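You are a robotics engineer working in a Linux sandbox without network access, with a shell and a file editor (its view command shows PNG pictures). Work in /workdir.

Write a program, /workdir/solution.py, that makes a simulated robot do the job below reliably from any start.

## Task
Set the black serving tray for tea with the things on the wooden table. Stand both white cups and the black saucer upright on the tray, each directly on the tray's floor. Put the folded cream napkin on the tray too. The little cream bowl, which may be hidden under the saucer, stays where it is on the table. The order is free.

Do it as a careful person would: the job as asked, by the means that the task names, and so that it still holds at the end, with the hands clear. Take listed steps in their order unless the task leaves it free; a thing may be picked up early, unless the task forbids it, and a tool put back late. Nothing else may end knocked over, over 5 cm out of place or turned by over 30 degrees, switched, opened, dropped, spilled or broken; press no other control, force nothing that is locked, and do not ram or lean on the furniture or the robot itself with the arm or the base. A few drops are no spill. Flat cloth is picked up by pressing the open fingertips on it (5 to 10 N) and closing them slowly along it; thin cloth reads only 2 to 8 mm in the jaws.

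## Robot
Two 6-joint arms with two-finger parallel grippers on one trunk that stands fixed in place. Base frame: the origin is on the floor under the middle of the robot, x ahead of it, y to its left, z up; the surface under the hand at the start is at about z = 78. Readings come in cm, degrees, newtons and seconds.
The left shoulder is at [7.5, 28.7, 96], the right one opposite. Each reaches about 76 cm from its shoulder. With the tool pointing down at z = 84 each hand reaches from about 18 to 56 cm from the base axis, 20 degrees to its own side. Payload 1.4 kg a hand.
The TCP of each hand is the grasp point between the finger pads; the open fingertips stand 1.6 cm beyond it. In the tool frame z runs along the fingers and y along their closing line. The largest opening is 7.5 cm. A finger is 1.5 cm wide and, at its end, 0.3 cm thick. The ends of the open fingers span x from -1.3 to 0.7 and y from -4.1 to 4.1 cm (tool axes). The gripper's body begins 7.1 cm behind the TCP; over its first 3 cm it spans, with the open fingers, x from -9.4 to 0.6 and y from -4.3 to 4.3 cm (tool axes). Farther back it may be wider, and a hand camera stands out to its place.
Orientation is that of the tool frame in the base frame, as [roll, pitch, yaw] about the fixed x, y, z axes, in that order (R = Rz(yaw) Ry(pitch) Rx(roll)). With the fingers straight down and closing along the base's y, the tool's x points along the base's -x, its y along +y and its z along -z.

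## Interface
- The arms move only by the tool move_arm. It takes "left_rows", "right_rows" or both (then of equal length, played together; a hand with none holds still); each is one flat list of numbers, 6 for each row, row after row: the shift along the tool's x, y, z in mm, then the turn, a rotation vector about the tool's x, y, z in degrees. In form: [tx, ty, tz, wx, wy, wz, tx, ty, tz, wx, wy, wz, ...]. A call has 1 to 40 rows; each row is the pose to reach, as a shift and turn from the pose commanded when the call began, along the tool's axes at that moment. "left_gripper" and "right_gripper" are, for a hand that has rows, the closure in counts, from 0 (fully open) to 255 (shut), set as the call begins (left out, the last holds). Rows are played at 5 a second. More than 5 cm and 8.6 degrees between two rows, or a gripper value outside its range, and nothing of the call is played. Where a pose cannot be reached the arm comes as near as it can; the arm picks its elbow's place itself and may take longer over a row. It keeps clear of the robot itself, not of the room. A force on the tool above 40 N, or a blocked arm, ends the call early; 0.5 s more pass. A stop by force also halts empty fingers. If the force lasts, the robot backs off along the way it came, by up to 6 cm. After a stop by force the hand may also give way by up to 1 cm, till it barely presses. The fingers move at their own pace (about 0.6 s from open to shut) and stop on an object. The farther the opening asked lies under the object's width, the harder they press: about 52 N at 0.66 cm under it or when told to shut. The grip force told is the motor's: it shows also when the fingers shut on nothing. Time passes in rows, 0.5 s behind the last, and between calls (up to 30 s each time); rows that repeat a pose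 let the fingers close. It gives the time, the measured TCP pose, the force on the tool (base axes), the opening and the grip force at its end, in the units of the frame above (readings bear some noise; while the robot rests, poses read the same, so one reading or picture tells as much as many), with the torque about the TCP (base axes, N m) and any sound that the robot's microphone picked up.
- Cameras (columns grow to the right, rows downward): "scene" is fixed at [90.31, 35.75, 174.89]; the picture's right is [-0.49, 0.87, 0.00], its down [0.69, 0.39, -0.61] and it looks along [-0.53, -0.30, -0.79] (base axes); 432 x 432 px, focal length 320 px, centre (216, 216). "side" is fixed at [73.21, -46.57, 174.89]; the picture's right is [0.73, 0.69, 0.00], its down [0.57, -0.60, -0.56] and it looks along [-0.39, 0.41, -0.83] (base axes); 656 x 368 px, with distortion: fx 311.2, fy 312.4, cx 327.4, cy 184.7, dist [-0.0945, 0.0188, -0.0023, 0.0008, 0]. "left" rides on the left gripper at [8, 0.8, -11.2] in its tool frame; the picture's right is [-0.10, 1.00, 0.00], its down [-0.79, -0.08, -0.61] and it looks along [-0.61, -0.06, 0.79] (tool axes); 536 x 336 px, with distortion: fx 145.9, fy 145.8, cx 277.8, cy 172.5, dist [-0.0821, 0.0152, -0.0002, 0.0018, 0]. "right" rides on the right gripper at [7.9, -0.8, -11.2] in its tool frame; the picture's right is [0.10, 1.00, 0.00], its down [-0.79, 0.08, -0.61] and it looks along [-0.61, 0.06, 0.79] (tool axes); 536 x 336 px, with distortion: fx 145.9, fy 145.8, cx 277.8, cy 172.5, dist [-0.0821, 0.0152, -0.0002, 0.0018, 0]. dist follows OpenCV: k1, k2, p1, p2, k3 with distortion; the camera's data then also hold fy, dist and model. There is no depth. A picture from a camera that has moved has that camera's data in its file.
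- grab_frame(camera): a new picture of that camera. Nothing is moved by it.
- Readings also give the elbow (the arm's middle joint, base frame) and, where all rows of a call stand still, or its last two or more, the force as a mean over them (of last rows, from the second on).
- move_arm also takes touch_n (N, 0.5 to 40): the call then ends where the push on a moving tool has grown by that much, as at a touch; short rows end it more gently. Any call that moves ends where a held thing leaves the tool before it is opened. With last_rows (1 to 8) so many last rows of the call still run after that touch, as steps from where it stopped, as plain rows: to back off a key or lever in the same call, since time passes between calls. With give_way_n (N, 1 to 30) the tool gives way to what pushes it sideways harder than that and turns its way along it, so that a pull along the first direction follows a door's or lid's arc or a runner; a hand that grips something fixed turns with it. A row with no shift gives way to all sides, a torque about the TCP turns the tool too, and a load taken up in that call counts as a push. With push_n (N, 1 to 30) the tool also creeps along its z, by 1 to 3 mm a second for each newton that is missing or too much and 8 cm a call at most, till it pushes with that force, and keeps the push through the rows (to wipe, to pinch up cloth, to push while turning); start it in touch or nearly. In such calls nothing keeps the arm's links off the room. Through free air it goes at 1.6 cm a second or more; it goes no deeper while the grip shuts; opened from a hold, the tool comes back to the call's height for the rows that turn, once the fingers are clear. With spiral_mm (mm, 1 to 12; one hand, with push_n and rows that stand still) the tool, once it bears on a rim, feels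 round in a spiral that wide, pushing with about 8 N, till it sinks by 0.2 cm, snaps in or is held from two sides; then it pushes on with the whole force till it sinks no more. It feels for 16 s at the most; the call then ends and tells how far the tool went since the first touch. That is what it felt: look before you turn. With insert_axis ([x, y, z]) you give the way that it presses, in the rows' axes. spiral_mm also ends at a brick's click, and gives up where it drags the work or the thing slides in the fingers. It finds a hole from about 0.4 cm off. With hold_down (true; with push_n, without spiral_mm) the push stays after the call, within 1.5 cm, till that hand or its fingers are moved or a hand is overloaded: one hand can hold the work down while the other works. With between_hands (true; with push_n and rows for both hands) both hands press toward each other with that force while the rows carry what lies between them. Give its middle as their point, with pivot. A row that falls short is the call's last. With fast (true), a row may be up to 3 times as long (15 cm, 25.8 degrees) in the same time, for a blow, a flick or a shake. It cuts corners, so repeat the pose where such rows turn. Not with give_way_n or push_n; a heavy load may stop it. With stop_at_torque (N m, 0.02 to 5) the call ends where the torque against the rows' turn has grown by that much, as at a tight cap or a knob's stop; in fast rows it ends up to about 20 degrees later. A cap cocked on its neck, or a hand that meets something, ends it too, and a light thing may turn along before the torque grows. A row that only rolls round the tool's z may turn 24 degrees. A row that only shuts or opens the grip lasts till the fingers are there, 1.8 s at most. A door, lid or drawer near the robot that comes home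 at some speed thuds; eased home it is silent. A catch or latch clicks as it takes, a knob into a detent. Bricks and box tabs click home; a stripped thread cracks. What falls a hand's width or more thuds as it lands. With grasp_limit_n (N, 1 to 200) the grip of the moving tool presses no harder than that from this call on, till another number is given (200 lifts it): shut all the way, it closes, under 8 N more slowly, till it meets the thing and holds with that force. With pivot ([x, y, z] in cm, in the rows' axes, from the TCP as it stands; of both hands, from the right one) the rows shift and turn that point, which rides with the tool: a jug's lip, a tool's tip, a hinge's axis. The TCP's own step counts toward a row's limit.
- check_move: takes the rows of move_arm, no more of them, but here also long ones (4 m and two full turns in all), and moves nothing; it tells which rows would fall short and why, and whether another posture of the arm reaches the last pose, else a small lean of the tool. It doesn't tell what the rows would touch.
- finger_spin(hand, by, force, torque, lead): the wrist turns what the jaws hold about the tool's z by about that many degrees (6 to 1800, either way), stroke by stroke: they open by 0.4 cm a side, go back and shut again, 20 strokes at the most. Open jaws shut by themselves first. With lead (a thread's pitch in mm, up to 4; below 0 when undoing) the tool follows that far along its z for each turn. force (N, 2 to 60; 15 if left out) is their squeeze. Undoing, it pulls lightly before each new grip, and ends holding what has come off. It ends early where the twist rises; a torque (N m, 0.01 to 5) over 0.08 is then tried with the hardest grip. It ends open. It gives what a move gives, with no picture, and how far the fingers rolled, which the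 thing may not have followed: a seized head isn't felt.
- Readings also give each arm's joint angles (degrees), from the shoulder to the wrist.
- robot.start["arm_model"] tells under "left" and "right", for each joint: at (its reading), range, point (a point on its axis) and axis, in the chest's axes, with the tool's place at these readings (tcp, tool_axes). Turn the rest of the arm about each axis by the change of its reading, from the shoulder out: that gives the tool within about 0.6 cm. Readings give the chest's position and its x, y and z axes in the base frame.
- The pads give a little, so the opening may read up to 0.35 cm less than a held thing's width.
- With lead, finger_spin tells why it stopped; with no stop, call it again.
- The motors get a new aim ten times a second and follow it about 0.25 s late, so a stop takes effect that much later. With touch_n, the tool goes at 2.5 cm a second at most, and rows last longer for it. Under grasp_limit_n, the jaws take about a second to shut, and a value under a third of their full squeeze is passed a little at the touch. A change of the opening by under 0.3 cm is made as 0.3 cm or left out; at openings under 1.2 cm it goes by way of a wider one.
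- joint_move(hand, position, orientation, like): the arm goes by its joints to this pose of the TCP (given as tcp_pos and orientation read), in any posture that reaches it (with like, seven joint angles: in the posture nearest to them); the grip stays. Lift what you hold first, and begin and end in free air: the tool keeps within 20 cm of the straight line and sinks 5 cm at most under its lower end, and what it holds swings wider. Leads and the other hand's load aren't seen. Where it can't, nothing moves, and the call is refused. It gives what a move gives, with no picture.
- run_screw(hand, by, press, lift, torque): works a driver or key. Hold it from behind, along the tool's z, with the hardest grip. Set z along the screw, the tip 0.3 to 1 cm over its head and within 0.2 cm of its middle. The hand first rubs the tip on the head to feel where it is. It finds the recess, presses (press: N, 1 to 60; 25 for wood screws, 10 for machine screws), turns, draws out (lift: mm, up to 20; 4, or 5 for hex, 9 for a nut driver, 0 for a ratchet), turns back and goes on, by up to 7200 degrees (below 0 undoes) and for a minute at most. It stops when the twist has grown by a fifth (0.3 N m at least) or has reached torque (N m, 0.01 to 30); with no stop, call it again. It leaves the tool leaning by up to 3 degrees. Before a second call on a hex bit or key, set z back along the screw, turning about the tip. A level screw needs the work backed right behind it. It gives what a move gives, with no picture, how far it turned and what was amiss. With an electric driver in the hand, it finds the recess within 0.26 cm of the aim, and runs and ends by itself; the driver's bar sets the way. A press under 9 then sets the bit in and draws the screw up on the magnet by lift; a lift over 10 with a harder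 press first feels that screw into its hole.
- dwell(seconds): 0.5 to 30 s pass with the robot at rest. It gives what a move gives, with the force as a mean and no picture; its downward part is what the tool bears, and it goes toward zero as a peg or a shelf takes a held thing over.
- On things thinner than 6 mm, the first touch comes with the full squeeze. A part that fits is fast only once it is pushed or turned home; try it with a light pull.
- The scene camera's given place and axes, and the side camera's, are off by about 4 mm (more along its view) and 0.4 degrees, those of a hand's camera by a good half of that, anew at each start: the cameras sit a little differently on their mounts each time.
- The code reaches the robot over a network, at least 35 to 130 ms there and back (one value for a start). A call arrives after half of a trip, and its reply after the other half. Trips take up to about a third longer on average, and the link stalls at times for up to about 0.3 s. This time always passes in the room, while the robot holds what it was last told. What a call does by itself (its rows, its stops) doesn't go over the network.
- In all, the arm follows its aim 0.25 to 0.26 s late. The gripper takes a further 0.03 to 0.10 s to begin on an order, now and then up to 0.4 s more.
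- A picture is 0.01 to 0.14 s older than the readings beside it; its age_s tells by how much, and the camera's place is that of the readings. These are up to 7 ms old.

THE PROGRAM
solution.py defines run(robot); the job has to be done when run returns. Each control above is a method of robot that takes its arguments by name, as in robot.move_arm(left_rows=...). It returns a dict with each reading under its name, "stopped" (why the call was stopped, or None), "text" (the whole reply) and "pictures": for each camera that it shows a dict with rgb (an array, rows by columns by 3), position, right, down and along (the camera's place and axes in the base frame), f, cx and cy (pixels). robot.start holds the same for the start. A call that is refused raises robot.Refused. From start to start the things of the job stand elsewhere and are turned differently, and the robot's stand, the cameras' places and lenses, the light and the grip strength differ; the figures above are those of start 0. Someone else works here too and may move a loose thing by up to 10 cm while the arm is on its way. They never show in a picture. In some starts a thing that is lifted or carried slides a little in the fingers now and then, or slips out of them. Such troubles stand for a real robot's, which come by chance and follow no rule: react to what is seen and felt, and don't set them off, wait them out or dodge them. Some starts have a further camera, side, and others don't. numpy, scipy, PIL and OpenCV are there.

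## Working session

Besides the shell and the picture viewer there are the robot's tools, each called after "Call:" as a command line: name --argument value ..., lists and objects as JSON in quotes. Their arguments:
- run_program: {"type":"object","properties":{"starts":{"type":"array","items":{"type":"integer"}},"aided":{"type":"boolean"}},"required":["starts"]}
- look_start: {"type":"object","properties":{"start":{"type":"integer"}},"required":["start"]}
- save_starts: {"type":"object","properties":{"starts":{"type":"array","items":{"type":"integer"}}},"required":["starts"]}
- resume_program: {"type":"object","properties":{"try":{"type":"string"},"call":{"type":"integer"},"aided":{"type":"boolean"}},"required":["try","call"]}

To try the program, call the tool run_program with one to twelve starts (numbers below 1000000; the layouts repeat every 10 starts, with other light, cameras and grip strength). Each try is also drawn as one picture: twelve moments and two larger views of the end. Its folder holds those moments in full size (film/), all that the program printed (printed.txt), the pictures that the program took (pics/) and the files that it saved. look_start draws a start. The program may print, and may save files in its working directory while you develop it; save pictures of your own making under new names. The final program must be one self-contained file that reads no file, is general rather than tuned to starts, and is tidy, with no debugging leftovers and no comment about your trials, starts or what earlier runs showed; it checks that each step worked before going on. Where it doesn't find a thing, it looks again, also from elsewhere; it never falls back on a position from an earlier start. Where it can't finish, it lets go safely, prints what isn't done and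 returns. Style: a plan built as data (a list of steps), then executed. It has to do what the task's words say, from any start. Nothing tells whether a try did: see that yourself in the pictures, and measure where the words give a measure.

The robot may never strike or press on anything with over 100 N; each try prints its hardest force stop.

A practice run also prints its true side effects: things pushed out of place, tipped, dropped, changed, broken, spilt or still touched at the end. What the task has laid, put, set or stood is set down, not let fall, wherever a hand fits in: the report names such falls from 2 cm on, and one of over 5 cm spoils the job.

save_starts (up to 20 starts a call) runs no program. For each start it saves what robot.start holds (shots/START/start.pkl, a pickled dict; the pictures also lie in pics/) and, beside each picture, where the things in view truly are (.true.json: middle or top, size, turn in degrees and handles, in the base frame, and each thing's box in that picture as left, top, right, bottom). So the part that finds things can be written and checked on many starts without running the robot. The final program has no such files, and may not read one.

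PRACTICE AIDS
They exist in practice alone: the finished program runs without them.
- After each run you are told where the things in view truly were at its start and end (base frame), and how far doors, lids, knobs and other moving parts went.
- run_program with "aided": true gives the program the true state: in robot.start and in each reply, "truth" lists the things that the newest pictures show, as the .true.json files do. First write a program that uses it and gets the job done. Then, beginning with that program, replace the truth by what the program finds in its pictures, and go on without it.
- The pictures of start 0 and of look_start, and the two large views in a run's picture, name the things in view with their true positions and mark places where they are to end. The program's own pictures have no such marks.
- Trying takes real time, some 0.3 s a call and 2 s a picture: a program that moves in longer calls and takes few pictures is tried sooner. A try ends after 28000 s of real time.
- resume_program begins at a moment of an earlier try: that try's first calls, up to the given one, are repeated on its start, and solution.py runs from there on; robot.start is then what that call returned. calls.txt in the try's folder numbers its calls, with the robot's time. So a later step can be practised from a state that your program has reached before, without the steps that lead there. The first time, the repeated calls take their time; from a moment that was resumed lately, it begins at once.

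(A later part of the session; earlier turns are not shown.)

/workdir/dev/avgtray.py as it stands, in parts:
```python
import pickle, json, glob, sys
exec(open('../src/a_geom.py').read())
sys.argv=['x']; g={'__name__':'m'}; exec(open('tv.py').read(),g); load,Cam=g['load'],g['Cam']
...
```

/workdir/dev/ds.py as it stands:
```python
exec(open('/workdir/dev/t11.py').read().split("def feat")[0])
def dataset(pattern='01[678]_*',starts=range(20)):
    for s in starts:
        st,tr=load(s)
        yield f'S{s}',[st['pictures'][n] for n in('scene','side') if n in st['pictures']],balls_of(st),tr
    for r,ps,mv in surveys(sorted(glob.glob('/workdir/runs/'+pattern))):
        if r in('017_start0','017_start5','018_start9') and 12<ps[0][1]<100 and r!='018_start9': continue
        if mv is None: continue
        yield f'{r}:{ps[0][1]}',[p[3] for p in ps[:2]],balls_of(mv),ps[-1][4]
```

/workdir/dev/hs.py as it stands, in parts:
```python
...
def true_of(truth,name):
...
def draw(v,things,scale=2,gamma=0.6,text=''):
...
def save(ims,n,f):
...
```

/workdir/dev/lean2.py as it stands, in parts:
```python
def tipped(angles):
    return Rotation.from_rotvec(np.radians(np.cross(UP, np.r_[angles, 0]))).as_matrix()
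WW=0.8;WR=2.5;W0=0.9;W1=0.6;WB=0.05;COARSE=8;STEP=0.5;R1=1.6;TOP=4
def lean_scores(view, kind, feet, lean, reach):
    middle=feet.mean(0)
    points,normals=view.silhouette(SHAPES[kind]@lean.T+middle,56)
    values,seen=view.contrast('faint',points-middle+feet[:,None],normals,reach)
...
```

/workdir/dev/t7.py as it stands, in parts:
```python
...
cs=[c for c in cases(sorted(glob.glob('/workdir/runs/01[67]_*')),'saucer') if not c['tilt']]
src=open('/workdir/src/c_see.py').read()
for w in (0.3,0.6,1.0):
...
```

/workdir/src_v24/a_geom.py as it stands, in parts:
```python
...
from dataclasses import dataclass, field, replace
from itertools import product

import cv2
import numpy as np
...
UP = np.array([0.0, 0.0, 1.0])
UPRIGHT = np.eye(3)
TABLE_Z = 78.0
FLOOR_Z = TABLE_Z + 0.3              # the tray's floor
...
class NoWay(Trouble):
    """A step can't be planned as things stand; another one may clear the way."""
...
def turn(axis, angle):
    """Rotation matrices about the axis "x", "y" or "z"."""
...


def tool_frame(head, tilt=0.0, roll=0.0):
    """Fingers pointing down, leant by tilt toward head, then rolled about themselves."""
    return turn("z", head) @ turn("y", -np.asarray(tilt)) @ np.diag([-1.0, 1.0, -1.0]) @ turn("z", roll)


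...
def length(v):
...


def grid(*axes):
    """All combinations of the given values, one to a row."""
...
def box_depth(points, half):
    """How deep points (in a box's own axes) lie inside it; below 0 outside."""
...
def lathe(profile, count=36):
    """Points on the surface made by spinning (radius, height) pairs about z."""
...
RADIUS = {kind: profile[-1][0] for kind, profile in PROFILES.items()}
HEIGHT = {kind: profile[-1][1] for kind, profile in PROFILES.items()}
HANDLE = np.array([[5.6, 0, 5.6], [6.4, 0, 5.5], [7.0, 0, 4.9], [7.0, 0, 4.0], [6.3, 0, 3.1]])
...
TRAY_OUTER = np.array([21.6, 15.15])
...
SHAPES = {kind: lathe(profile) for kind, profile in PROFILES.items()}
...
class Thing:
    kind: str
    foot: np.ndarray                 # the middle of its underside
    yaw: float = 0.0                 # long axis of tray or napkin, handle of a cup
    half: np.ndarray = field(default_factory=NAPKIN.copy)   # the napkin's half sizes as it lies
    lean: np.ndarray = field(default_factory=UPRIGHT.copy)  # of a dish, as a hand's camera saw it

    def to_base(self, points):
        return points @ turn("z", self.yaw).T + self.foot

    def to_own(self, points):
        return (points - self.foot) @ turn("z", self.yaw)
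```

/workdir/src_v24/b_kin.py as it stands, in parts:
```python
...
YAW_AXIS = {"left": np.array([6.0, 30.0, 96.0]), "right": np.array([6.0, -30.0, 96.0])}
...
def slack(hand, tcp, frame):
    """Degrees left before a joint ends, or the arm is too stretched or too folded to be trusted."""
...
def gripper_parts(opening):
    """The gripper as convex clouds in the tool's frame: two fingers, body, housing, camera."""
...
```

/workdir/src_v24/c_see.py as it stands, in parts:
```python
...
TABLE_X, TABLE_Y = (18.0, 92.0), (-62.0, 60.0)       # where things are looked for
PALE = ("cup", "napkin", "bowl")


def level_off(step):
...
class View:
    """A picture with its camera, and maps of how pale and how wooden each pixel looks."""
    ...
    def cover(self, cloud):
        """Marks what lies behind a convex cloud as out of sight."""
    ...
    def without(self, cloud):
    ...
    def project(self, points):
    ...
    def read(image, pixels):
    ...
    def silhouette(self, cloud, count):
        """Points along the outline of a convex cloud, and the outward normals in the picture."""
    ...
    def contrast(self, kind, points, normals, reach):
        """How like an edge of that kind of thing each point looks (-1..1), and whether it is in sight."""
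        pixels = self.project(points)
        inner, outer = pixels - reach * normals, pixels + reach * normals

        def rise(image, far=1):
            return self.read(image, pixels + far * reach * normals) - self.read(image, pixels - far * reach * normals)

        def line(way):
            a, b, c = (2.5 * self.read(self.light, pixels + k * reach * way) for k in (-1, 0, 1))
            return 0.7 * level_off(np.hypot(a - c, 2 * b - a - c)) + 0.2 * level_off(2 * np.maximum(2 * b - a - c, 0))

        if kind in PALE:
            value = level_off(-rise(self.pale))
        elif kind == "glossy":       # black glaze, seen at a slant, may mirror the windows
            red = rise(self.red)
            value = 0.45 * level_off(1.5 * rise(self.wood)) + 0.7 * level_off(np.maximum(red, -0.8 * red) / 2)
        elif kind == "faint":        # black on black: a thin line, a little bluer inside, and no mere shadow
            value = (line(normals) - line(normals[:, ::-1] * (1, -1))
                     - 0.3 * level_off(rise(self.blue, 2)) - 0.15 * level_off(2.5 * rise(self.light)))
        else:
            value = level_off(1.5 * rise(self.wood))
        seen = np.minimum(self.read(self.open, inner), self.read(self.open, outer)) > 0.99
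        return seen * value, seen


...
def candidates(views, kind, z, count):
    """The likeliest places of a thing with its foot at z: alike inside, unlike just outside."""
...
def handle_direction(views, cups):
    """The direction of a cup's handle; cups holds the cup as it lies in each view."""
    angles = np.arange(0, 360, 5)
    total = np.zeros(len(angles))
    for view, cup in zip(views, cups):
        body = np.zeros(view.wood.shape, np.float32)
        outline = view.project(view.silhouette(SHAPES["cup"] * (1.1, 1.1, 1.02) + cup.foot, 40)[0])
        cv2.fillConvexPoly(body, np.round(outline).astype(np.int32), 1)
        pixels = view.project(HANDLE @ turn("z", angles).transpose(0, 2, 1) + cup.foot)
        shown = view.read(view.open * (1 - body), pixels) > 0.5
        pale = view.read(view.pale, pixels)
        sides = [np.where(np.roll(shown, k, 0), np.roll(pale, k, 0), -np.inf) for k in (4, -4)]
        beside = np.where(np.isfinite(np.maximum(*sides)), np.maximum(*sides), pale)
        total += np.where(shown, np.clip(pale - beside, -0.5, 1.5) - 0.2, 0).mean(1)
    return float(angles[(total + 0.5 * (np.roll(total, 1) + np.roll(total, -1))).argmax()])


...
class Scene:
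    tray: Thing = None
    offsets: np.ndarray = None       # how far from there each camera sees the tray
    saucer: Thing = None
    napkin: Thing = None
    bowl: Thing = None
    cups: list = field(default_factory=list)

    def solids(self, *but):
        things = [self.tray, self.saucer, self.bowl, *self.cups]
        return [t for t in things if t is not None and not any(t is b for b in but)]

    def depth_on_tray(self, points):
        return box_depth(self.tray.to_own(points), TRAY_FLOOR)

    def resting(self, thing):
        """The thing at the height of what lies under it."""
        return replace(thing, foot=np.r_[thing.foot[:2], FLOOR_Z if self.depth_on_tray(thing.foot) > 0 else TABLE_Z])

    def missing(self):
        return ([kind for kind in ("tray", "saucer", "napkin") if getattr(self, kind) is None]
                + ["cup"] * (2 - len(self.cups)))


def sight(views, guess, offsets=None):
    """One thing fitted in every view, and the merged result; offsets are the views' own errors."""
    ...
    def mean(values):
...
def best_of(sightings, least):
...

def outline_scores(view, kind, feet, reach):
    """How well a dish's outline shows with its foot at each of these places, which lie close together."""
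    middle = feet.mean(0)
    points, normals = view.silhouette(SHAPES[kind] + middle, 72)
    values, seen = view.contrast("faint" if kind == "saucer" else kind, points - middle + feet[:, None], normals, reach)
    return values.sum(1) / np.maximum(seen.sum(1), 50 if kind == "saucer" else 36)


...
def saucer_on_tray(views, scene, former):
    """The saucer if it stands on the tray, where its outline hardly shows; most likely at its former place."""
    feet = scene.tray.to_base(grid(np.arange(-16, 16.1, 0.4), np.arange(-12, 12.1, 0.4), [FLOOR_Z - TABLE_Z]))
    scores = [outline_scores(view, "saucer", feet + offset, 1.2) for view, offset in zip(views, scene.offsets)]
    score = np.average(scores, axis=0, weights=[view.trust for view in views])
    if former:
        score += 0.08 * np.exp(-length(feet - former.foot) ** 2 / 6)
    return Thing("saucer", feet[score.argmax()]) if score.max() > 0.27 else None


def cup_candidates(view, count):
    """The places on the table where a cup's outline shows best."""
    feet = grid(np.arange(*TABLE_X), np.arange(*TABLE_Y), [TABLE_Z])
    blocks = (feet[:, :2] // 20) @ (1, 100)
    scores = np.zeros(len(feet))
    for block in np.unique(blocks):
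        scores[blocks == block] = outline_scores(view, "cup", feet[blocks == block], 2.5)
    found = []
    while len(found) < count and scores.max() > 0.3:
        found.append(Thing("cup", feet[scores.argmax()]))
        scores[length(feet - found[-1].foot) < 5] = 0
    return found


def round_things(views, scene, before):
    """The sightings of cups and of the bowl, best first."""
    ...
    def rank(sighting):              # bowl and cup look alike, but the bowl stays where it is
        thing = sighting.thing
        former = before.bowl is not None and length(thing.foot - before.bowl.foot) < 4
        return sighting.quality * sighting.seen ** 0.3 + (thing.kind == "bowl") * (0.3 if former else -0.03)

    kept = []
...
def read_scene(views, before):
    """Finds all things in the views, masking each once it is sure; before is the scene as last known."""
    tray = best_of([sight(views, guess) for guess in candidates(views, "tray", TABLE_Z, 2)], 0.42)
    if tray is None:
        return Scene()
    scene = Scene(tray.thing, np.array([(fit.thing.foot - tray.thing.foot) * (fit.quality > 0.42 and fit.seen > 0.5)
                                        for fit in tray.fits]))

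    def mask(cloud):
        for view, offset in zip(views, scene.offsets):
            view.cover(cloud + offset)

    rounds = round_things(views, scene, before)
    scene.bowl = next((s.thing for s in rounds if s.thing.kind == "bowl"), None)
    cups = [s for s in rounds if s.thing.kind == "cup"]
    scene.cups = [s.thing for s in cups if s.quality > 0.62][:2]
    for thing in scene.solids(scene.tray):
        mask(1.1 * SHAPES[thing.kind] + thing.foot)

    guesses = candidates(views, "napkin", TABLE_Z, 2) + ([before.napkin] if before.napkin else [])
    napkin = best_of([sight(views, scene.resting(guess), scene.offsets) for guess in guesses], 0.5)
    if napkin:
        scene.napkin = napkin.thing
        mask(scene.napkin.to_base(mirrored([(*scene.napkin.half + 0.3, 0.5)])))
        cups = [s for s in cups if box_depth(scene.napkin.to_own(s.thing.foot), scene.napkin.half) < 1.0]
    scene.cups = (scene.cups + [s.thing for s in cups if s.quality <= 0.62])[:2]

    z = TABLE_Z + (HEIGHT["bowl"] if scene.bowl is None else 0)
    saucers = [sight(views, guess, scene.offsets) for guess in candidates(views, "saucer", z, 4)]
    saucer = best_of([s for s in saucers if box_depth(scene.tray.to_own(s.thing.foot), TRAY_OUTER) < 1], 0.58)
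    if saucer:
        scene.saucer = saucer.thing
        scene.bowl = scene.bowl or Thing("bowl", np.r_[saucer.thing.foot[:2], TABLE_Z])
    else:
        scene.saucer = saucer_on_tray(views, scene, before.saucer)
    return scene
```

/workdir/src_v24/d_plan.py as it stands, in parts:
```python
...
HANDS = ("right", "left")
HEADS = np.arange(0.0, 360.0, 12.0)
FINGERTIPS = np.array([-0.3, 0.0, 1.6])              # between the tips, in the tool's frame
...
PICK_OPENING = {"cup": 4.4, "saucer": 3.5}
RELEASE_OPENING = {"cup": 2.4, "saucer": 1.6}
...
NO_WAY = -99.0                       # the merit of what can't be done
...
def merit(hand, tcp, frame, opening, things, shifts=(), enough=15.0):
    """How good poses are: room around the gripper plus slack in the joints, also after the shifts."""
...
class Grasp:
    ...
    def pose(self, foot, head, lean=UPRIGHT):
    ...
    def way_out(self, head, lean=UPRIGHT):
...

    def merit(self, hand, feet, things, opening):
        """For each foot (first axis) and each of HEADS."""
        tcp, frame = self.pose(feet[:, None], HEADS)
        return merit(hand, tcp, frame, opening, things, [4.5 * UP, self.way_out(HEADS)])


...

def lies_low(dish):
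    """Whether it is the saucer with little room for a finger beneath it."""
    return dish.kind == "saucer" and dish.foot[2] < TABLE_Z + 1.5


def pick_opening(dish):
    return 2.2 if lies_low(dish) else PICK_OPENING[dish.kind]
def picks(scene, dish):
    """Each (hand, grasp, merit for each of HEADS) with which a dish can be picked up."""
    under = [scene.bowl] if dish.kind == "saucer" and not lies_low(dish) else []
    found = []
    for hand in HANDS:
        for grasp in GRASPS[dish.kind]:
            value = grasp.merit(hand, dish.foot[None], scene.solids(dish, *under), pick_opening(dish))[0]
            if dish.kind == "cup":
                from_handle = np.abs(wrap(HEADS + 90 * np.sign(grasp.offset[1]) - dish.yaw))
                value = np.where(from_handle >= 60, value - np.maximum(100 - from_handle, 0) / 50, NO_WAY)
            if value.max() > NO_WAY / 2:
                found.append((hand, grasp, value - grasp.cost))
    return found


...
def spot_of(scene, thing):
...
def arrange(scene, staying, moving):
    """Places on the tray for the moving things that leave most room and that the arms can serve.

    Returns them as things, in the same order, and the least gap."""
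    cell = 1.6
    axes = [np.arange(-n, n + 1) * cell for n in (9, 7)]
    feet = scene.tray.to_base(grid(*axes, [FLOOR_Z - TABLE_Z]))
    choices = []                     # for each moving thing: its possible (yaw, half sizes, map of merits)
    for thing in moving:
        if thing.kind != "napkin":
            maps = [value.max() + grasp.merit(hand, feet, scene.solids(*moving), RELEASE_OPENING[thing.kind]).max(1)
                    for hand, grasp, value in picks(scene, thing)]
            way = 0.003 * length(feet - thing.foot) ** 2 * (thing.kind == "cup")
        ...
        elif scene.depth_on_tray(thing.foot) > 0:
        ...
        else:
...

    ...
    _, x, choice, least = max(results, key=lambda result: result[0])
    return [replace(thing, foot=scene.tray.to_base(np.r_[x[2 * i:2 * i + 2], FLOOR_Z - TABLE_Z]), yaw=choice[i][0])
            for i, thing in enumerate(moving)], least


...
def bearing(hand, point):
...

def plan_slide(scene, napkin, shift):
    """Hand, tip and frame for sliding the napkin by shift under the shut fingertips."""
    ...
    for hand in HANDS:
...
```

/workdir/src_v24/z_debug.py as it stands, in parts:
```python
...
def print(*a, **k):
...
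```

```bash
cd /workdir/src; python3 - <<'E'
import re
def sub(f,a,b,n=1):
    s=open(f).read(); assert s.count(a)>=1,(f,a); assert n==0 or s.count(a)==n,(f,a,s.count(a)); open(f,'w').write(s.replace(a,b))
# geometry
sub('a_geom.py','''def tool_frame(head''','''def tipped(angles):
    """The rotation that tips the upright toward x and y by these two angles."""
    return Rotation.from_rotvec(np.radians(np.cross(UP, np.r_[angles, 0]))).as_matrix()


def tool_frame(head''')
sub('a_geom.py','''  # of a dish, as a hand's camera saw it

    def to_base(self, points):
        return points @ turn("z", self.yaw).T + self.foot

    def to_own(self, points):
        return (points - self.foot) @ turn("z", self.yaw)
''','''  # the rotation by which a dish is tipped

    @property
    def leans(self):
        return self.lean[2, 2] < 0.999

    def to_base(self, points):
        return points @ (self.lean @ turn("z", self.yaw)).T + self.foot

    def to_own(self, points):
        return (points - self.foot) @ self.lean @ turn("z", self.yaw)
''')
# seeing
sub('c_see.py','''PALE = ("cup", "napkin", "bowl")
''','''PALE = ("cup", "napkin", "bowl")
LEANS = {"cup": (20, 68, 15), "saucer": (5, 28, 8)}  # least and most that a fallen dish leans, and the search's step
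''')
sub('c_see.py','''                     - 0.3 * level_off(rise(self.blue, 2)) - 0.15 * level_off(2.5 * rise(self.light)))
''','''                     - 0.3 * level_off(rise(self.blue, 2)) - 0.15 * level_off(2.5 * rise(self.light)))
            on_wood = np.clip((self.read(self.wood, pixels + 2.5 * normals) - 0.9) / 0.6, 0, 1)
            value += on_wood * (0.8 * level_off(1.5 * rise(self.wood)) - 0.05 - value)
''')
sub('c_see.py','''        outline = view.project(view.silhouette(SHAPES["cup"] * (1.1, 1.1, 1.02) + cup.foot, 40)[0])
        cv2.fillConvexPoly(body, np.round(outline).astype(np.int32), 1)
        pixels = view.project(HANDLE @ turn("z", angles).transpose(0, 2, 1) + cup.foot)
''','''        outline = view.project(view.silhouette(cup.to_base(SHAPES["cup"] * (1.1, 1.1, 1.02)), 40)[0])
        cv2.fillConvexPoly(body, np.round(outline).astype(np.int32), 1)
        handles = HANDLE @ (cup.lean @ turn("z", angles)).transpose(0, 2, 1) + cup.foot
        total -= handles[..., 2].min(1) < TABLE_Z - 0.5
        pixels = view.project(handles)
''')
sub('c_see.py','''        """The thing at the height of what lies under it."""
        return replace(thing, foot=np.r_[thing.foot[:2], FLOOR_Z if self.depth_on_tray(thing.foot) > 0 else TABLE_Z])
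''','''        """The thing upright, at the height of what lies under it."""
        z = FLOOR_Z if self.depth_on_tray(thing.foot) > 0 else TABLE_Z
        return replace(thing, foot=np.r_[thing.foot[:2], z], lean=UPRIGHT)

    def saucer_room(self, feet):
        """The space between a saucer on the table at each of these places and what could prop it up."""
        spaces = [-box_depth(self.tray.to_own(feet), TRAY_OUTER) - RADIUS["saucer"]]
        spaces[0] = np.maximum(spaces[0], self.depth_on_tray(feet) - 6.2)
        for thing in filter(None, [self.bowl, *self.cups]):
            spaces.append(length((feet - thing.foot)[..., :2]) - RADIUS["saucer"] - 4.0)
        return np.min(spaces, axis=0)
''')
sub('c_see.py','''def outline_scores(view, kind, feet, reach):
    """How well a dish's outline shows with its foot at each of these places, which lie close together."""
    middle = feet.mean(0)
    points, normals = view.silhouette(SHAPES[kind] + middle, 72)
    values, seen = view.contrast("faint" if kind == "saucer" else kind, points - middle + feet[:, None], normals, reach)
    return values.sum(1) / np.maximum(seen.sum(1), 50 if kind == "saucer" else 36)
''','''def outline_scores(view, kind, feet, reach, lean=UPRIGHT):
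    """How well a dish's outline shows with its foot at each of these places, which lie close together."""
    middle = feet.mean(0)
    points, normals = view.silhouette(SHAPES[kind] @ lean.T + middle, 72)
    values, seen = view.contrast("faint" if kind == "saucer" else kind, points - middle + feet[:, None], normals, reach)
    return values.sum(1) / np.maximum(seen.sum(1), 50 if kind == "saucer" else 36)


def rim_scores(view, feet, lean):
    """The same for the bright rim of a cup."""
    middle = feet.mean(0)
    points, normals = view.silhouette(lathe([(4.42, 6.55)]) @ lean.T + middle, 40)
    pixels = view.project(points - middle + feet[:, None])
    on, within, beyond = (view.read(view.light, pixels + k * normals) for k in (0, -1.8, 1.8))
    return (view.read(view.open, pixels) * (0.6 * level_off(4 * (on - within)) + 0.4 * level_off(4 * (on - beyond)))).mean(1)


def place_dish(views, offsets, dish, span):
    """The best place within span for a dish that keeps its lean and height: its score, and the dish there."""
    step, reach, sizes = (0.45, 1.5, [1.0]) if span > 1 else (0.2, 1.2, [0.97, 1.0, 1.03])
    steps = np.arange(-round(span / step), round(span / step) + 1) * step
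    feet = dish.foot + grid(steps, steps, [0])
    found = []
    for size in sizes:
        scores = np.array([outline_scores(view, dish.kind, feet + offset, reach, size * dish.lean)
                           + (0.5 * rim_scores(view, feet + offset, size * dish.lean) if dish.kind == "cup" else 0)
                           for view, offset in zip(views, offsets)])
        trust = [view.trust for view in views]
        foot = feet[np.average(scores, axis=0, weights=trust).argmax()]
        found.append((np.average(scores[:, length(feet - foot) < 0.5].max(1), weights=trust), replace(dish, foot=foot)))
    return max(found, key=itemgetter(0))


def upright_score(views, offsets, dish):
    return place_dish(views, offsets, place_dish(views, offsets, dish, 2.0)[1], 0.6)[0]


def leaning_fit(views, offsets, dish, span):
    """The leaning dish within span of this one that fits the views best: its score, and that dish."""
    least, most, step = LEANS[dish.kind]
    middle = 0.6 * HEIGHT[dish.kind] * UP

    def tipping(dish, angles):
        lean = tipped(angles)
        foot = dish.to_base(middle) - lean @ middle
        return replace(dish, foot=np.r_[foot[:2], TABLE_Z + 0.15 - (SHAPES[dish.kind] @ lean[2]).min()], lean=lean)

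    rough = [(*place_dish(views, offsets, tipping(dish, angles), span), angles)
             for angles in step * grid(range(-4, 5), range(-4, 5)) if least < length(angles) < most]
    return max((place_dish(views, offsets, tipping(near, angles + change), 0.6)
                for _, near, angles in sorted(rough, key=itemgetter(0))[-3:]
                for change in step / 3 * grid((-1, 0, 1), (-1, 0, 1))), key=itemgetter(0))


def cup_as_it_lies(views, offsets, cup):
    """The cup that was taken to be upright, or a tipped one if that fits clearly better."""
    score, fallen = leaning_fit(views, offsets, cup, 2.0)
    if score < upright_score(views, offsets, cup) + 0.09:
        return cup
    fallen.yaw = handle_direction(views, [replace(fallen, foot=fallen.foot + offset) for offset in offsets])
    return fallen
''')
sub('c_see.py','''np.arange(-16, 16.1, 0.4), np.arange(-12, 12.1, 0.4)''','''np.arange(-12, 12.1, 0.4), np.arange(-8.4, 8.5, 0.4)''')
sub('c_see.py','''def cup_candidates(''','''def level_saucer(views, scene, before):
    """The saucer if it lies level: on the bowl, on the table or on the tray."""
    def best_at(z):
        found = [sight(views, guess, scene.offsets) for guess in candidates(views, "saucer", z, 4)]
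        found = best_of([s for s in found if box_depth(scene.tray.to_own(s.thing.foot), TRAY_OUTER) < 1], 0.58)
        return found and found.thing

    raised = None if scene.bowl else best_at(TABLE_Z + HEIGHT["bowl"])
    if raised and (not before.bowl or not before.saucer or not lies_low(before.saucer)
                   or length((raised.foot - before.bowl.foot)[:2]) < 4):
        return raised
    return best_at(TABLE_Z) or saucer_on_tray(views, scene, before.saucer)


def propped_saucer(views, scene, level, former):
    """The saucer if it leans on something near its former place; level is the best level one."""
    score, saucer = leaning_fit(views, scene.offsets, former, 7.0)
    on_bowl = scene.bowl is not None and length((saucer.foot - scene.bowl.foot)[:2]) < 4.5
    if on_bowl or scene.saucer_room(saucer.foot) > -0.5:
        return None
    return saucer if score > max(0.3, upright_score(views, scene.offsets, level) + 0.02 if level else 0) else None


def cup_candidates(''')
s=open('c_see.py').read()
i=s.index('    z = TABLE_Z + (HEIGHT["bowl"] if scene.bowl is None else 0)')
s=s[:i]+'''    scene.cups = [cup_as_it_lies(bare, scene.offsets, cup) for cup in scene.cups]

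    level = level_saucer(views, scene, before)
    scene.bowl = scene.bowl or before.bowl
    scene.saucer = before.saucer and propped_saucer(views, scene, level, before.saucer) or level
    if scene.saucer and not scene.saucer.leans and not lies_low(scene.saucer):
        scene.bowl = Thing("bowl", np.r_[scene.saucer.foot[:2], TABLE_Z])
    return scene
'''
s=s.replace('''    scene.cups = (scene.cups + [s.thing for s in cups if s.quality <= 0.62])[:2]

    scene.cups = [cup_as''','''    scene.cups = (scene.cups + [s.thing for s in cups if s.quality <= 0.62])[:2]
    scene.cups = [cup_as''')
s=s.replace('''    def mask(cloud):
        for view, offset in zip(views, scene.offsets):
            view.cover(cloud + offset)

    rounds = round_things(views, scene, before)
''','''    def masked(cloud):
        return [view.without(cloud + offset) for view, offset in zip(views, scene.offsets)]

    bare, rounds = views, round_things(views, scene, before)
''').replace("        mask(1.1 * SHAPES[thing.kind] + thing.foot)","        views = masked(1.1 * SHAPES[thing.kind] + thing.foot)").replace("        mask(scene.napkin.to_base(","        views = masked(scene.napkin.to_base(")
open('c_see.py','w').write(s)
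sub('a_geom.py','from itertools import product\n','from itertools import product\nfrom operator import itemgetter\n')
# move lies_low
sub('d_plan.py','''def lies_low(dish):
    """Whether it is the saucer with little room for a finger beneath it."""
    return dish.kind == "saucer" and dish.foot[2] < TABLE_Z + 1.5


''','')
open('a_geom.py','a').write('''

def lies_low(dish):
    """Whether it is the saucer, and no longer on the bowl."""
    return dish.kind == "saucer" and (dish.leans or dish.foot[2] < TABLE_Z + 1.5)
''')
E
cat ../dev/t22.py
```

```text
exec(open('/workdir/dev/ds.py').read())
import multiprocessing as mp
def job(a):
    name,pics,balls,tr=a; out=[]
    for k in (1,2):
        views=[View(p,balls) for p in pics[:k]]
        b=true_of(tr,'tasting bowl'); before=Scene()
        if ':' in name and int(name.split(':')[1])>5 and b: before.bowl=Thing('bowl',b[0])
        t0=time.time(); sc=read_scene(views,before); t0=time.time()-t0
        if sc.tray is None: out.append(f'{name} {k} NO TRAY'); continue
        off=(sc.tray.foot-true_of(tr,'serving tray')[0])*(1,1,0); bad=''
        def chk(n,ths,tol):
            t=true_of(tr,n)
            e=min([(th.foot-t[0]-off) for th in ths if th] or [np.full(3,99.)],key=length)
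            return f' {n} {e} tilt {t[2]}' if length(e)>tol else ''
        bad=chk('saucer',[sc.saucer],1.5)+chk('napkin',[sc.napkin],2)+chk('large cup',sc.cups,1.5)+chk('small cup',sc.cups,1.5)+(chk('tasting bowl',[sc.bowl],2.5) if b else '')
        if bad or length(off)>2: out.append(f'{name} {k} off {off[:2]} {t0:.1f}s'+bad)
    return out
if __name__=='__main__':
    D=list(dataset(*( [sys.argv[1],[]] if len(sys.argv)>1 else []))); print(len(D))
    with mp.Pool(2) as p: print(*sum(p.map(job,D),[]),sep='\n')
```

```bash
cd /workdir/src; cat > /tmp/ed.py <<'E'
def sub(f,a,b,n=1):
    f='/workdir/src/'+f
    s=open(f).read(); assert s.count(a)>=1,(f,a); assert n==0 or s.count(a)==n,(f,a,s.count(a)); open(f,'w').write(s.replace(a,b))
def between(f,a,b,new):
    f='/workdir/src/'+f
    s=open(f).read(); i=s.index(a); j=s.index(b,i) if b else len(s); open(f,'w').write(s[:i]+new+s[j:])
E
python3 - <<'E'
exec(open('/tmp/ed.py').read())
sub('c_see.py','''    cups: list = field(default_factory=list)
''','''    cups: list = field(default_factory=list)
    handled: Thing = None            # the saucer as last known, once a hand has touched it
''')
sub('c_see.py','''    if raised and (not before.bowl or not before.saucer or not lies_low(before.saucer)
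                   or length((raised.foot - before.bowl.foot)[:2]) < 4):
        return raised
    return best_at(TABLE_Z) or saucer_on_tray(views, scene, before.saucer)
''','''    if raised and (not before.handled or not before.bowl or length((raised.foot - before.bowl.foot)[:2]) < 4):
        return raised
    return best_at(TABLE_Z) or saucer_on_tray(views, scene, before.handled)
''')
between('c_see.py','    level = level_saucer(views, scene, before)',None,'''    scene.saucer = level_saucer(views, scene, before)
    if before.handled:
        scene.bowl = scene.bowl or before.bowl
        scene.saucer = propped_saucer(views, scene, before.handled) or scene.saucer
        scene.handled = scene.saucer or before.handled
    if scene.saucer and not lies_low(scene.saucer):
        scene.bowl = Thing("bowl", np.r_[scene.saucer.foot[:2], TABLE_Z])
    return scene
''')
between('c_see.py','def propped_saucer(','def cup_candidates(','''def propped_saucer(views, scene, former):
    """The saucer if it leans on something near its former place, and that fits better than a level one."""
    score, saucer = leaning_fit(views, scene.offsets, former, 7.0)
    on_bowl = scene.bowl is not None and length((saucer.foot - scene.bowl.foot)[:2]) < 4.5
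    if score < 0.3 or on_bowl or scene.saucer_room(saucer.foot) > -0.5:
        return None
    return None if scene.saucer and score < upright_score(views, scene.offsets, scene.saucer) + 0.02 else saucer


''')
sub('c_see.py','''        spaces = [-box_depth(self.tray.to_own(feet), TRAY_OUTER) - RADIUS["saucer"]]
        spaces[0] = np.maximum(spaces[0], self.depth_on_tray(feet) - 6.2)
        for thing in filter(None, [self.bowl, *self.cups]):
            spaces.append(length((feet - thing.foot)[..., :2]) - RADIUS["saucer"] - 4.0)
        return np.min(spaces, axis=0)
''','''        room = np.maximum(-box_depth(self.tray.to_own(feet), TRAY_OUTER) - RADIUS["saucer"], self.depth_on_tray(feet) - 6.2)
        for thing in filter(None, [self.bowl, *self.cups]):
            room = np.minimum(room, length((feet - thing.foot)[..., :2]) - RADIUS["saucer"] - 4.0)
        return room
''')
sub('c_see.py','''    if tray is None:
        return Scene()
''','''    if tray is None:
        return Scene(bowl=before.bowl, handled=before.handled)
''')
E
cat > ../dev/t22.py <<'E'
exec(open('/workdir/dev/ds.py').read())
import multiprocessing as mp
def job(a):
    name,pics,balls,tr=a; out=[]
    for k in (1,2):
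        views=[View(p,balls) for p in pics[:k]]
        b=true_of(tr,'tasting bowl'); before=Scene()
        if ':' in name and int(name.split(':')[1])>5 and b:
            before.bowl=Thing('bowl',b[0])
            s=true_of(tr,'saucer')[0]
            if not name.startswith('023'): before.handled=Thing('saucer',s+np.r_[np.random.default_rng(1).uniform(-1,1,2)*(4 if tr['saucer']['tilt']>2 else 1),0])
        t0=time.time(); sc=read_scene(views,before); t0=time.time()-t0
        if sc.tray is None: out.append(f'{name} {k} NO TRAY'); continue
        off=(sc.tray.foot-true_of(tr,'serving tray')[0])*(1,1,0); bad=''
        def chk(n,ths,tol):
            t=true_of(tr,n); ths=[th for th in ths if th]
            if not ths: return f' {n} MISSING tilt {t[2]}'
            th=min(ths,key=lambda th:length(th.foot-t[0]-off)); e=th.foot-t[0]-off
            tilt=np.degrees(np.arccos(min(th.lean[2,2],1)))
            if t[2]>3 or tilt>1:
                extra=''
                if 'cup' in n:
                    h=np.array(tr[n]['handles'][0]); extra=' handle err %.1f'%length(th.to_base(np.array([6.5,0,4.3]))-off-h)
                    e=th.to_base(np.array([1.35,0,3.3]))-off-tr[n]['centre']
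                else: e=th.to_base(1.15*UP)-off-tr[n]['centre']
                return f' [{n} {e} tilt {t[2]} seen {tilt:.0f}{extra}]'
            return f' {n} {e}' if length(e)>tol else ''
        bad=chk('saucer',[sc.saucer],1.5)+chk('napkin',[sc.napkin],2)+chk('large cup',sc.cups,1.5)+chk('small cup',sc.cups,1.5)+(chk('tasting bowl',[sc.bowl],2.5) if b else '')
        if bad or length(off)>2.5: out.append(f'{name} {k} off {off[:2]} {t0:.1f}s'+bad)
    return out
if __name__=='__main__':
    D=[]; seen=set()
    for pat in sys.argv[1:]:
        for d in dataset(pat,[]):
            key=(d[0].split(':')[0],str([np.round(np.array(d[3][n]['centre'])/2) for n in ('saucer','large cup','small cup')]),np.round(true_of(d[3],'napkin')[0][0]/8))
            if key not in seen: seen.add(key); D.append(d)
    print(len(D))
    with mp.Pool(2) as p: print(*sum(p.map(job,D,1),[]),sep='\n')
E
cd ../dev; export OMP_NUM_THREADS=1 OPENBLAS_NUM_THREADS=1; time python3 t22.py '022_*' '023_*'
```

```text
55
022_start40:21 1 off [0.28 0.22] 3.2s [saucer [-0.67  0.11  0.19] tilt 18 seen 19]
022_start40:21 2 off [0.49 0.06] 5.9s [saucer [-0.63  0.22  0.19] tilt 18 seen 19]
022_start41:19 1 off [-0.15 -0.11] 3.1s [saucer [-0.66 -0.13 -1.02] tilt 14 seen 11]
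022_start41:19 2 off [ 0.39 -0.11] 5.8s [saucer [-0.3  -0.39 -0.86] tilt 14 seen 13]
022_start42:20 1 off [0.45 0.18] 3.3s [saucer [0.28 0.3  0.2 ] tilt 9 seen 8]
022_start42:20 2 off [ 0.26 -0.09] 6.6s [saucer [0.27 0.33 0.2 ] tilt 9 seen 8]
022_start42:48 1 off [0.47 0.1 ] 3.1s [saucer [-0.36 -0.2  -0.25] tilt 16 seen 14]
022_start42:48 2 off [0.11 0.03] 6.3s [saucer [-0.   -0.08 -0.25] tilt 16 seen 14]
022_start43:22 1 off [ 0.8  -0.95] 3.1s [saucer [-0.23  0.89 -0.03] tilt 16 seen 17]
022_start43:22 2 off [ 0.64 -0.75] 6.0s [saucer [-0.36  0.46 -0.25] tilt 16 seen 14]
022_start44:21 1 off [ 1.47 -0.55] 3.3s [saucer [-1.31  0.05 -0.15] tilt 14 seen 14]
022_start44:21 2 off [ 1.46 -0.68] 6.0s [saucer [-1.31  0.23 -0.15] tilt 14 seen 14]
022_start45:22 1 off [ 0.96 -0.89] 2.8s [saucer [0.07 0.03 0.19] tilt 22 seen 22]
022_start45:22 2 off [ 0.81 -1.02] 5.9s [saucer [-0.02  0.21  0.15] tilt 22 seen 21]
022_start46:21 1 off [ 1.99 -0.04] 3.1s [saucer [-1.24 -0.   -0.94] tilt 13 seen 11]
022_start46:21 2 off [1.11 0.33] 6.4s [saucer [-0.36 -0.39 -0.59] tilt 13 seen 16]
022_start47:36 1 off [-0.68 -0.94] 2.9s [small cup [-0.03  0.14  0.18] tilt 44 seen 40 handle err 0.7]
022_start47:36 2 off [-0.16 -0.3 ] 5.7s [small cup [-0.11 -0.08  0.18] tilt 44 seen 40 handle err 0.7]
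022_start47:51 1 off [-0.72 -0.95] 2.9s [small cup [0.1  0.18 0.23] tilt 44 seen 40 handle err 0.9]
022_start47:51 2 off [-0.25 -0.34] 5.5s [small cup [-0.01 -0.03  0.18] tilt 44 seen 40 handle err 0.6]
022_start47:69 1 off [-0.75 -0.9 ] 2.9s [small cup [0.05 0.19 0.18] tilt 44 seen 40 handle err 0.7]
022_start47:69 2 off [-0.23 -0.31] 5.9s [small cup [-0.06 -0.04  0.18] tilt 44 seen 40 handle err 0.6]
023_start51:27 1 off [-0.62 -0.01] 1.5s [small cup [1.69 0.49 1.77] tilt 60 seen 57 handle err 11.7]
023_start51:27 2 off [-0.52 -0.21] 2.7s [small cup [ 2.3  -0.23  1.23] tilt 60 seen 58 handle err 13.2]
023_start51:49 1 off [-0.64  0.  ] 1.5s [small cup [0.08 0.81 1.11] tilt 60 seen 58 handle err 6.3]
023_start51:49 2 off [-0.52 -0.22] 2.7s [small cup [ 2.15 -0.17  1.23] tilt 60 seen 58 handle err 13.1]
023_start51:65 1 off [-0.71  0.01] 1.5s [large cup [-0.25  0.43 -0.27] tilt 51 seen 49 handle err 0.3] [small cup [0.61 0.79 1.07] tilt 60 seen 57 handle err 6.5]
023_start51:65 2 off [-0.55 -0.26] 2.6s [large cup [-0.23  0.4  -0.29] tilt 51 seen 51 handle err 0.6] [small cup [ 2.1  -0.09  1.23] tilt 60 seen 58 handle err 13.0]
023_start51:87 1 off [-0.72  0.01] 1.4s [large cup [-0.24  0.41 -0.27] tilt 51 seen 49 handle err 0.3] [small cup [2.29 0.22 1.47] tilt 60 seen 58 handle err 11.6]
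023_start51:87 2 off [-0.55 -0.2 ] 2.8s [large cup [-0.22  0.36 -0.29] tilt 51 seen 51 handle err 0.4] [small cup [ 2.62 -0.52  0.93] tilt 60 seen 56 handle err 13.2]
023_start52:38 1 off [-0.26  0.58] 1.6s [small cup [-0.18 -0.42  0.25] tilt 48 seen 50 handle err 0.7]
023_start52:38 2 off [-0.2   0.36] 3.2s [small cup [ 0.18 -0.02  0.5 ] tilt 48 seen 45 handle err 1.3]
023_start52:57 1 off [-0.27  0.47] 1.6s [small cup [0.31 1.33 0.2 ] tilt 31 seen 0 handle err 3.7]
023_start52:57 2 off [-0.17  0.31] 3.2s [small cup [-0.19 -0.08  0.32] tilt 31 seen 32 handle err 0.7]
023_start53:20 1 off [-0.08  0.75] 1.5s [small cup [0.62 0.47 1.43] tilt 60 seen 63 handle err 7.7]
023_start53:20 2 off [0.44 0.29] 3.2s [small cup [0.06 0.08 0.12] tilt 60 seen 58 handle err 0.7]
023_start53:36 1 off [-0.13  0.66] 1.6s [large cup [-0.44 -0.32 -0.29] tilt 46 seen 46 handle err 1.1] [small cup [0.67 0.55 1.43] tilt 60 seen 63 handle err 7.8]
023_start53:36 2 off [0.51 0.16] 3.2s [large cup [-0.44 -0.05 -0.34] tilt 46 seen 45 handle err 1.2] [small cup [0.09 0.13 0.12] tilt 60 seen 58 handle err 0.7]
023_start54:19 1 off [1.64 0.43] 1.5s [large cup [-0.49  0.45 -0.19] tilt 46 seen 43 handle err 1.2]
023_start54:19 2 off [1.22 0.23] 2.5s saucer [-1.86 -1.53 -3.  ] [large cup [-0.57  0.43 -0.18] tilt 46 seen 40 handle err 1.2] [small cup [-17.77 -38.27   0.32] tilt 0 seen 40 handle err 37.4] tasting bowl [ 4.8  68.64  0.  ]
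023_start55:59 1 off [-0.17 -0.61] 1.4s large cup [-4.12 -0.99 -2.3 ]
023_start55:59 2 off [-0.37 -0.65] 3.0s large cup [-4.09 -0.99 -2.3 ]
023_start58:55 1 off [ 0.73 -0.37] 1.6s [large cup [-0.92 -0.28  0.42] tilt 55 seen 49 handle err 3.5]
023_start58:55 2 off [ 0.64 -0.34] 2.9s [large cup [-0.23  0.24 -0.1 ] tilt 55 seen 49 handle err 0.7]
real	2m34.750s
user	5m5.873s
sys	0m0.711s
```

```bash
cd /workdir/dev; export OMP_NUM_THREADS=1 OPENBLAS_NUM_THREADS=1; cat > t37.py <<'E'
exec(open('/workdir/dev/ds.py').read())
ims=[]
for key,n in [a.split('=') for a in sys.argv[1:]]:
  n={'s':'small cup','l':'large cup','z':'saucer','n':'napkin','b':'tasting bowl'}[n]
  for name,pics,balls,tr in dataset(key.split(':')[0],[]):
    if name!=key: continue
    views=[View(p,balls) for p in pics]; before=Scene(bowl=Thing('bowl',true_of(tr,'tasting bowl')[0])) if int(key.split(':')[1])>5 else Scene()
    sc=read_scene(views,before); print(name,tr[n])
    print([(s.thing.kind,s.thing.foot.round(1),round(s.quality,2),round(s.seen,2),[(round(f.quality,2),round(f.seen,2)) for f in s.fits]) for s in round_things(views,sc,before)])
    for v,o in zip(views,sc.offsets):
        im=draw(v,[(t.to_base(SHAPES[t.kind])+o,(255,0,0)) for t in sc.solids()]+[(t.to_base(HANDLE)+o,(0,0,255)) for t in sc.cups],scale=4,gamma=0.9)
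        m=(v.project(true_of(tr,n)[0]+3*UP)*4).astype(int)+300
        ims.append(np.pad(im,((300,300),(300,300),(0,0)))[m[1]-150:m[1]+150,m[0]-150:m[0]+150].copy())
save(ims,4,'/workdir/pics/m1.png')
E
python3 t37.py 023_start51:27=s 023_start54:19=s 023_start55:59=l 023_start53:20=s
```

```text
023_start51:27 {'name': 'small cup', 'centre': [40.7, 11.5, 81.3], 'size': [11.7, 9.0, 6.3], 'yaw': 161.0, 'tilt': 60, 'foot_top_z': [73.7, 88.9], 'handles': [[35.8, 12.4, 79.1]]}
[('cup', array([ 27.9, -46.8,  78. ]), np.float64(0.81), np.float64(1.0), [(np.float64(0.8), np.float64(1.0)), (np.float64(0.82), np.float64(1.0))]), ('cup', array([40.8, 10.5, 78.3]), np.float64(0.67), np.float64(1.0), [(np.float64(0.63), np.float64(1.0)), (np.float64(0.7), np.float64(1.0))])]
023_start54:19 {'name': 'small cup', 'centre': [58.3, 33.3, 81.1], 'size': [11.7, 9.0, 6.3], 'yaw': -147.0, 'tilt': 0, 'foot_top_z': [78.0, 84.3], 'handles': [[53.8, 30.4, 81.9]]}
[('bowl', array([59. , 33.9, 78. ]), np.float64(0.81), np.float64(1.0), [(np.float64(0.31), np.float64(1.0)), (np.float64(0.81), np.float64(1.0))]), ('cup', array([41.7, -4. , 78.3]), np.float64(0.77), np.float64(1.0), [(np.float64(0.69), np.float64(1.0)), (np.float64(0.82), np.float64(1.0))])]
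023_start55:59 {'name': 'large cup', 'centre': [39.2, -22.3, 83.7], 'size': [12.2, 9.5, 6.9], 'yaw': -113.0, 'tilt': 0, 'foot_top_z': [80.3, 87.2], 'handles': [[36.9, -27.4, 84.6]]}
[('cup', array([ 35.3, -22.7,  78. ]), np.float64(0.78), np.float64(1.0), [(np.float64(0.78), np.float64(1.0)), (np.float64(0.2), np.float64(1.0))]), ('cup', array([62. ,  3.5, 78.3]), np.float64(0.72), np.float64(1.0), [(np.float64(0.77), np.float64(1.0)), (np.float64(0.61), np.float64(1.0))])]
023_start53:20 {'name': 'small cup', 'centre': [54.2, 8.1, 81.5], 'size': [11.7, 9.0, 6.3], 'yaw': 161.0, 'tilt': 60, 'foot_top_z': [74.6, 88.5], 'handles': [[49.0, 9.1, 80.3]]}
[('cup', array([ 27.1, -32.1,  78. ]), np.float64(0.79), np.float64(1.0), [(np.float64(0.75), np.float64(1.0)), (np.float64(0.82), np.float64(1.0))]), ('cup', array([55.8,  7.3, 78.3]), np.float64(0.59), np.float64(1.0), [(np.float64(0.58), np.float64(1.0)), (np.float64(0.6), np.float64(1.0))])]
```

View /workdir/pics/m1.png

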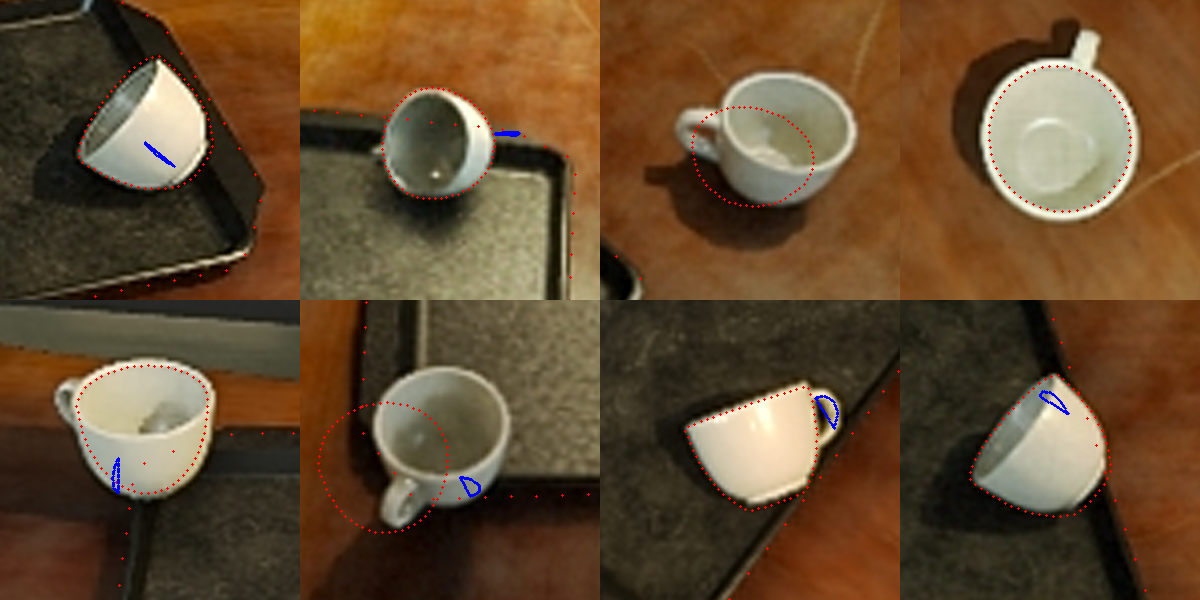

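```bash
cd /workdir/src; python3 - <<'E'
exec(open('/tmp/ed.py').read())
sub('c_see.py','''        return sighting.quality * sighting.seen ** 0.3 + (thing.kind == "bowl") * (0.3 if former else -0.03)
''','''        quality = np.average([fit.quality for fit in sighting.fits],
                             weights=[view.trust * fit.seen ** 2 + 1e-9 for view, fit in zip(views, sighting.fits)])
        return quality * sighting.seen ** 0.3 + (thing.kind == "bowl") * (0.3 if former else -0.03)
''')
sub('c_see.py','''        total -= handles[..., 2].min(1) < TABLE_Z - 0.5
''','''        total += np.interp(handles[..., 2].min(1) - TABLE_Z, (-1.0, -0.3, 1.0, 2.0), (-1, 0.15, 0.15, 0))   # it may rest on it
''')
# planning
sub('d_plan.py','''    def merit(self, hand, feet, things, opening):
        """For each foot (first axis) and each of HEADS."""
        tcp, frame = self.pose(feet[:, None], HEADS)
        return merit(hand, tcp, frame, opening, things, [4.5 * UP, self.way_out(HEADS)])
''','''    def merit(self, hand, feet, things, opening, lean=UPRIGHT):
        """For each foot (first axis) and each of HEADS."""
        tcp, frame = self.pose(feet[:, None], HEADS, lean)
        return merit(hand, tcp, frame, opening, things, [4.5 * UP, self.way_out(HEADS, lean)])

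    def righting_cost(self, hand, cup):
        """For each of HEADS: how close to the table the hand comes on a tipped cup, and whether it can right it."""
        tcp, frame = self.pose(cup.foot, HEADS, cup.lean)
        low = (frame[:, 2] @ np.concatenate(gripper_parts(PICK_OPENING["cup"])).T).min(1) + tcp[:, 2] - TABLE_Z
        can = (low > 1.5) & (slack(hand, tcp + 4 * UP, self.pose(cup.foot, HEADS)[1]) >= 0)
        return np.where(can, np.maximum(4.5 - low, 0) / 2, -NO_WAY)
''')
sub('d_plan.py','''pick_opening(dish))[0]
            if dish.kind == "cup":
''','''pick_opening(dish), dish.lean)[0]
            if dish.leans:
                value -= grasp.righting_cost(hand, dish)
            if dish.kind == "cup":
''')
between('d_plan.py','''        if thing.kind != "napkin":
            maps''','''        else:
            ways''','''        if thing.kind != "cup" and scene.depth_on_tray(thing.foot) > 0:      # it is slid there
            reach = np.min([length((feet - axis)[:, :2]) for axis in YAW_AXIS.values()], axis=0)
            effort = 0.004 * length(feet - thing.foot) ** 2 + np.maximum(reach - 61, 0)
            choices.append([(thing.yaw, spot_of(scene, thing)[2], -effort)])
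        elif thing.kind != "napkin":
            maps = [value.max() + grasp.merit(hand, feet, scene.solids(*moving), RELEASE_OPENING[thing.kind]).max(1)
                    for hand, grasp, value in (picks(scene, thing) if thing.kind == "cup" or not thing.leans else [])]
            way = 0.003 * length(feet - thing.foot) ** 2 * (thing.kind == "cup")
            choices.append([(0.0, np.zeros(2), np.max(maps or [np.zeros(len(feet))], 0) - way + np.min(way))])
''')
sub('d_plan.py','''    return [replace(thing, foot=scene.tray.to_base(np.r_[x[2 * i:2 * i + 2], FLOOR_Z - TABLE_Z]), yaw=choice[i][0])
            for i, thing in enumerate(moving)], least
''','''    feet = scene.tray.to_base(np.c_[x.reshape(-1, 2), np.full(len(moving), FLOOR_Z - TABLE_Z)])
    return [replace(thing, foot=foot, yaw=yaw, lean=UPRIGHT) for thing, foot, (yaw, _, _) in zip(moving, feet, choice)], least
''')
between('d_plan.py','def plan_slide(',None,'''def plan_unpropping(scene):
    """The shift that takes a leaning saucer off its prop, to a place on the table where it can be picked up."""
    saucer = scene.saucer
    shifts = grid(np.arange(-14, 14.5), np.arange(-14, 14.5), [TABLE_Z - saucer.foot[2]])
    downhill = saucer.lean[:2, 2]
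    cost = length(shifts) - 12 * (shifts[:, :2] @ downhill) / (length(shifts) + 1e-9)
    room = np.array([scene.saucer_room(saucer.foot + share * shifts) for share in np.linspace(0, 1, 6)])
    shifts = shifts[np.argsort(cost)][((room[-1] > 1.2) & (room.min(0) > room[0] - 0.5))[np.argsort(cost)]]
    for shift in shifts[:40]:
        if picks(scene, Thing("saucer", saucer.foot + shift)):
            return shift
    raise NoWay("there is no room to slide the saucer to")


def plan_slide(scene, thing, shift):
    """Hand, tip and frame for sliding the napkin or the saucer by shift under the shut fingertips."""
    tilts = [10, 25, 40, 48, 55] if thing.kind == "napkin" else [10, 25, 40]
    best, best_value = None, NO_WAY / 2
    for hand in HANDS:
        azimuth = bearing(hand, thing.foot)
        options = grid(azimuth + np.arange(-45, 46, 15), tilts, [90, -90], [1.5, 3.5])
        frames = tool_frame(*options[:, :3].T)
        tips = thing.foot + options[:, 3:] * shift / length(shift) + 0.4 * UP
        value = np.min([merit(hand, tips + share * shift - frames @ FINGERTIPS, frames, 0, scene.solids(thing), [3 * UP])
                        for share in np.linspace(0, 1, 7)], axis=0)
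        value -= options[:, 3] / 10 + np.abs(options[:, 0] - azimuth) / 100 + (options[:, 1] / 60) ** 2
        if value.max() > best_value:
            best, best_value = (hand, tips[value.argmax()], frames[value.argmax()]), value.max()
    if best is None:
        raise NoWay(f"the {thing.kind} is out of reach")
    return best
''')
E
grep -n "LET GO\|Trying\|large cup" ../runs/023_start55/dbg.txt | tail -12 | cut -c1-220
```

```text
63:53 r bring_dish<set_dish t119 [ 43.5 -23.   88.4] el82 Fz -1.2 w 1.39  [large cup [  40.2  -20.1   80.3 -134.     7. ]]
64:54 r grip<bring_dish t120 [ 43.4 -23.   88.5] el82 Fz 0.7 w 0.47  [large cup [  39.5  -21.1   80.3 -114.     3. ]]
65:Trying to stand the second cup on the tray: LET GO at depth -0.9.
66:55 r touch_down<let_go t126 [ 43.8 -23.   88. ] el83 Fz 5.8 w 0.49  [large cup [  39.7  -21.1   80.3 -113.     0. ]]
76:Trying to stand the second cup on the tray: the hand does not see the cup where it was.
84:Trying to stand the second cup on the tray: the hand does not see the cup where it was.
92:Trying to stand the second cup on the tray: the hand does not see the cup where it was.
104:82 r grip<pick_dish t196 [ 34.5 -21.6  84.7] el122 Fz 2.3 w 0.78  [large cup [  38.7  -21.    80.3 -119.     3. ]]
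106:83 r move<bring_dish t198 [ 33.9 -21.7  89.3] el116 Fz -3.8 w 0.76  [large cup [  37.9  -21.    84.8 -118.     4. ]]
107:84 r bring_dish<set_dish t199 [ 36.  -19.3  89.4] el109 Fz -3.9 w 0.76  [large cup [  40.1  -19.2   84.8 -126.     3. ]]
108:85 r bring_dish<set_dish t200 [ 36.2 -19.4  89.6] el110 Fz -0.5 w 1.46  [large cup [  39.5  -17.2   78.3 -114.     0. ]]
110:Trying to stand the second cup on the tray: LET GO at depth 0.5.
```

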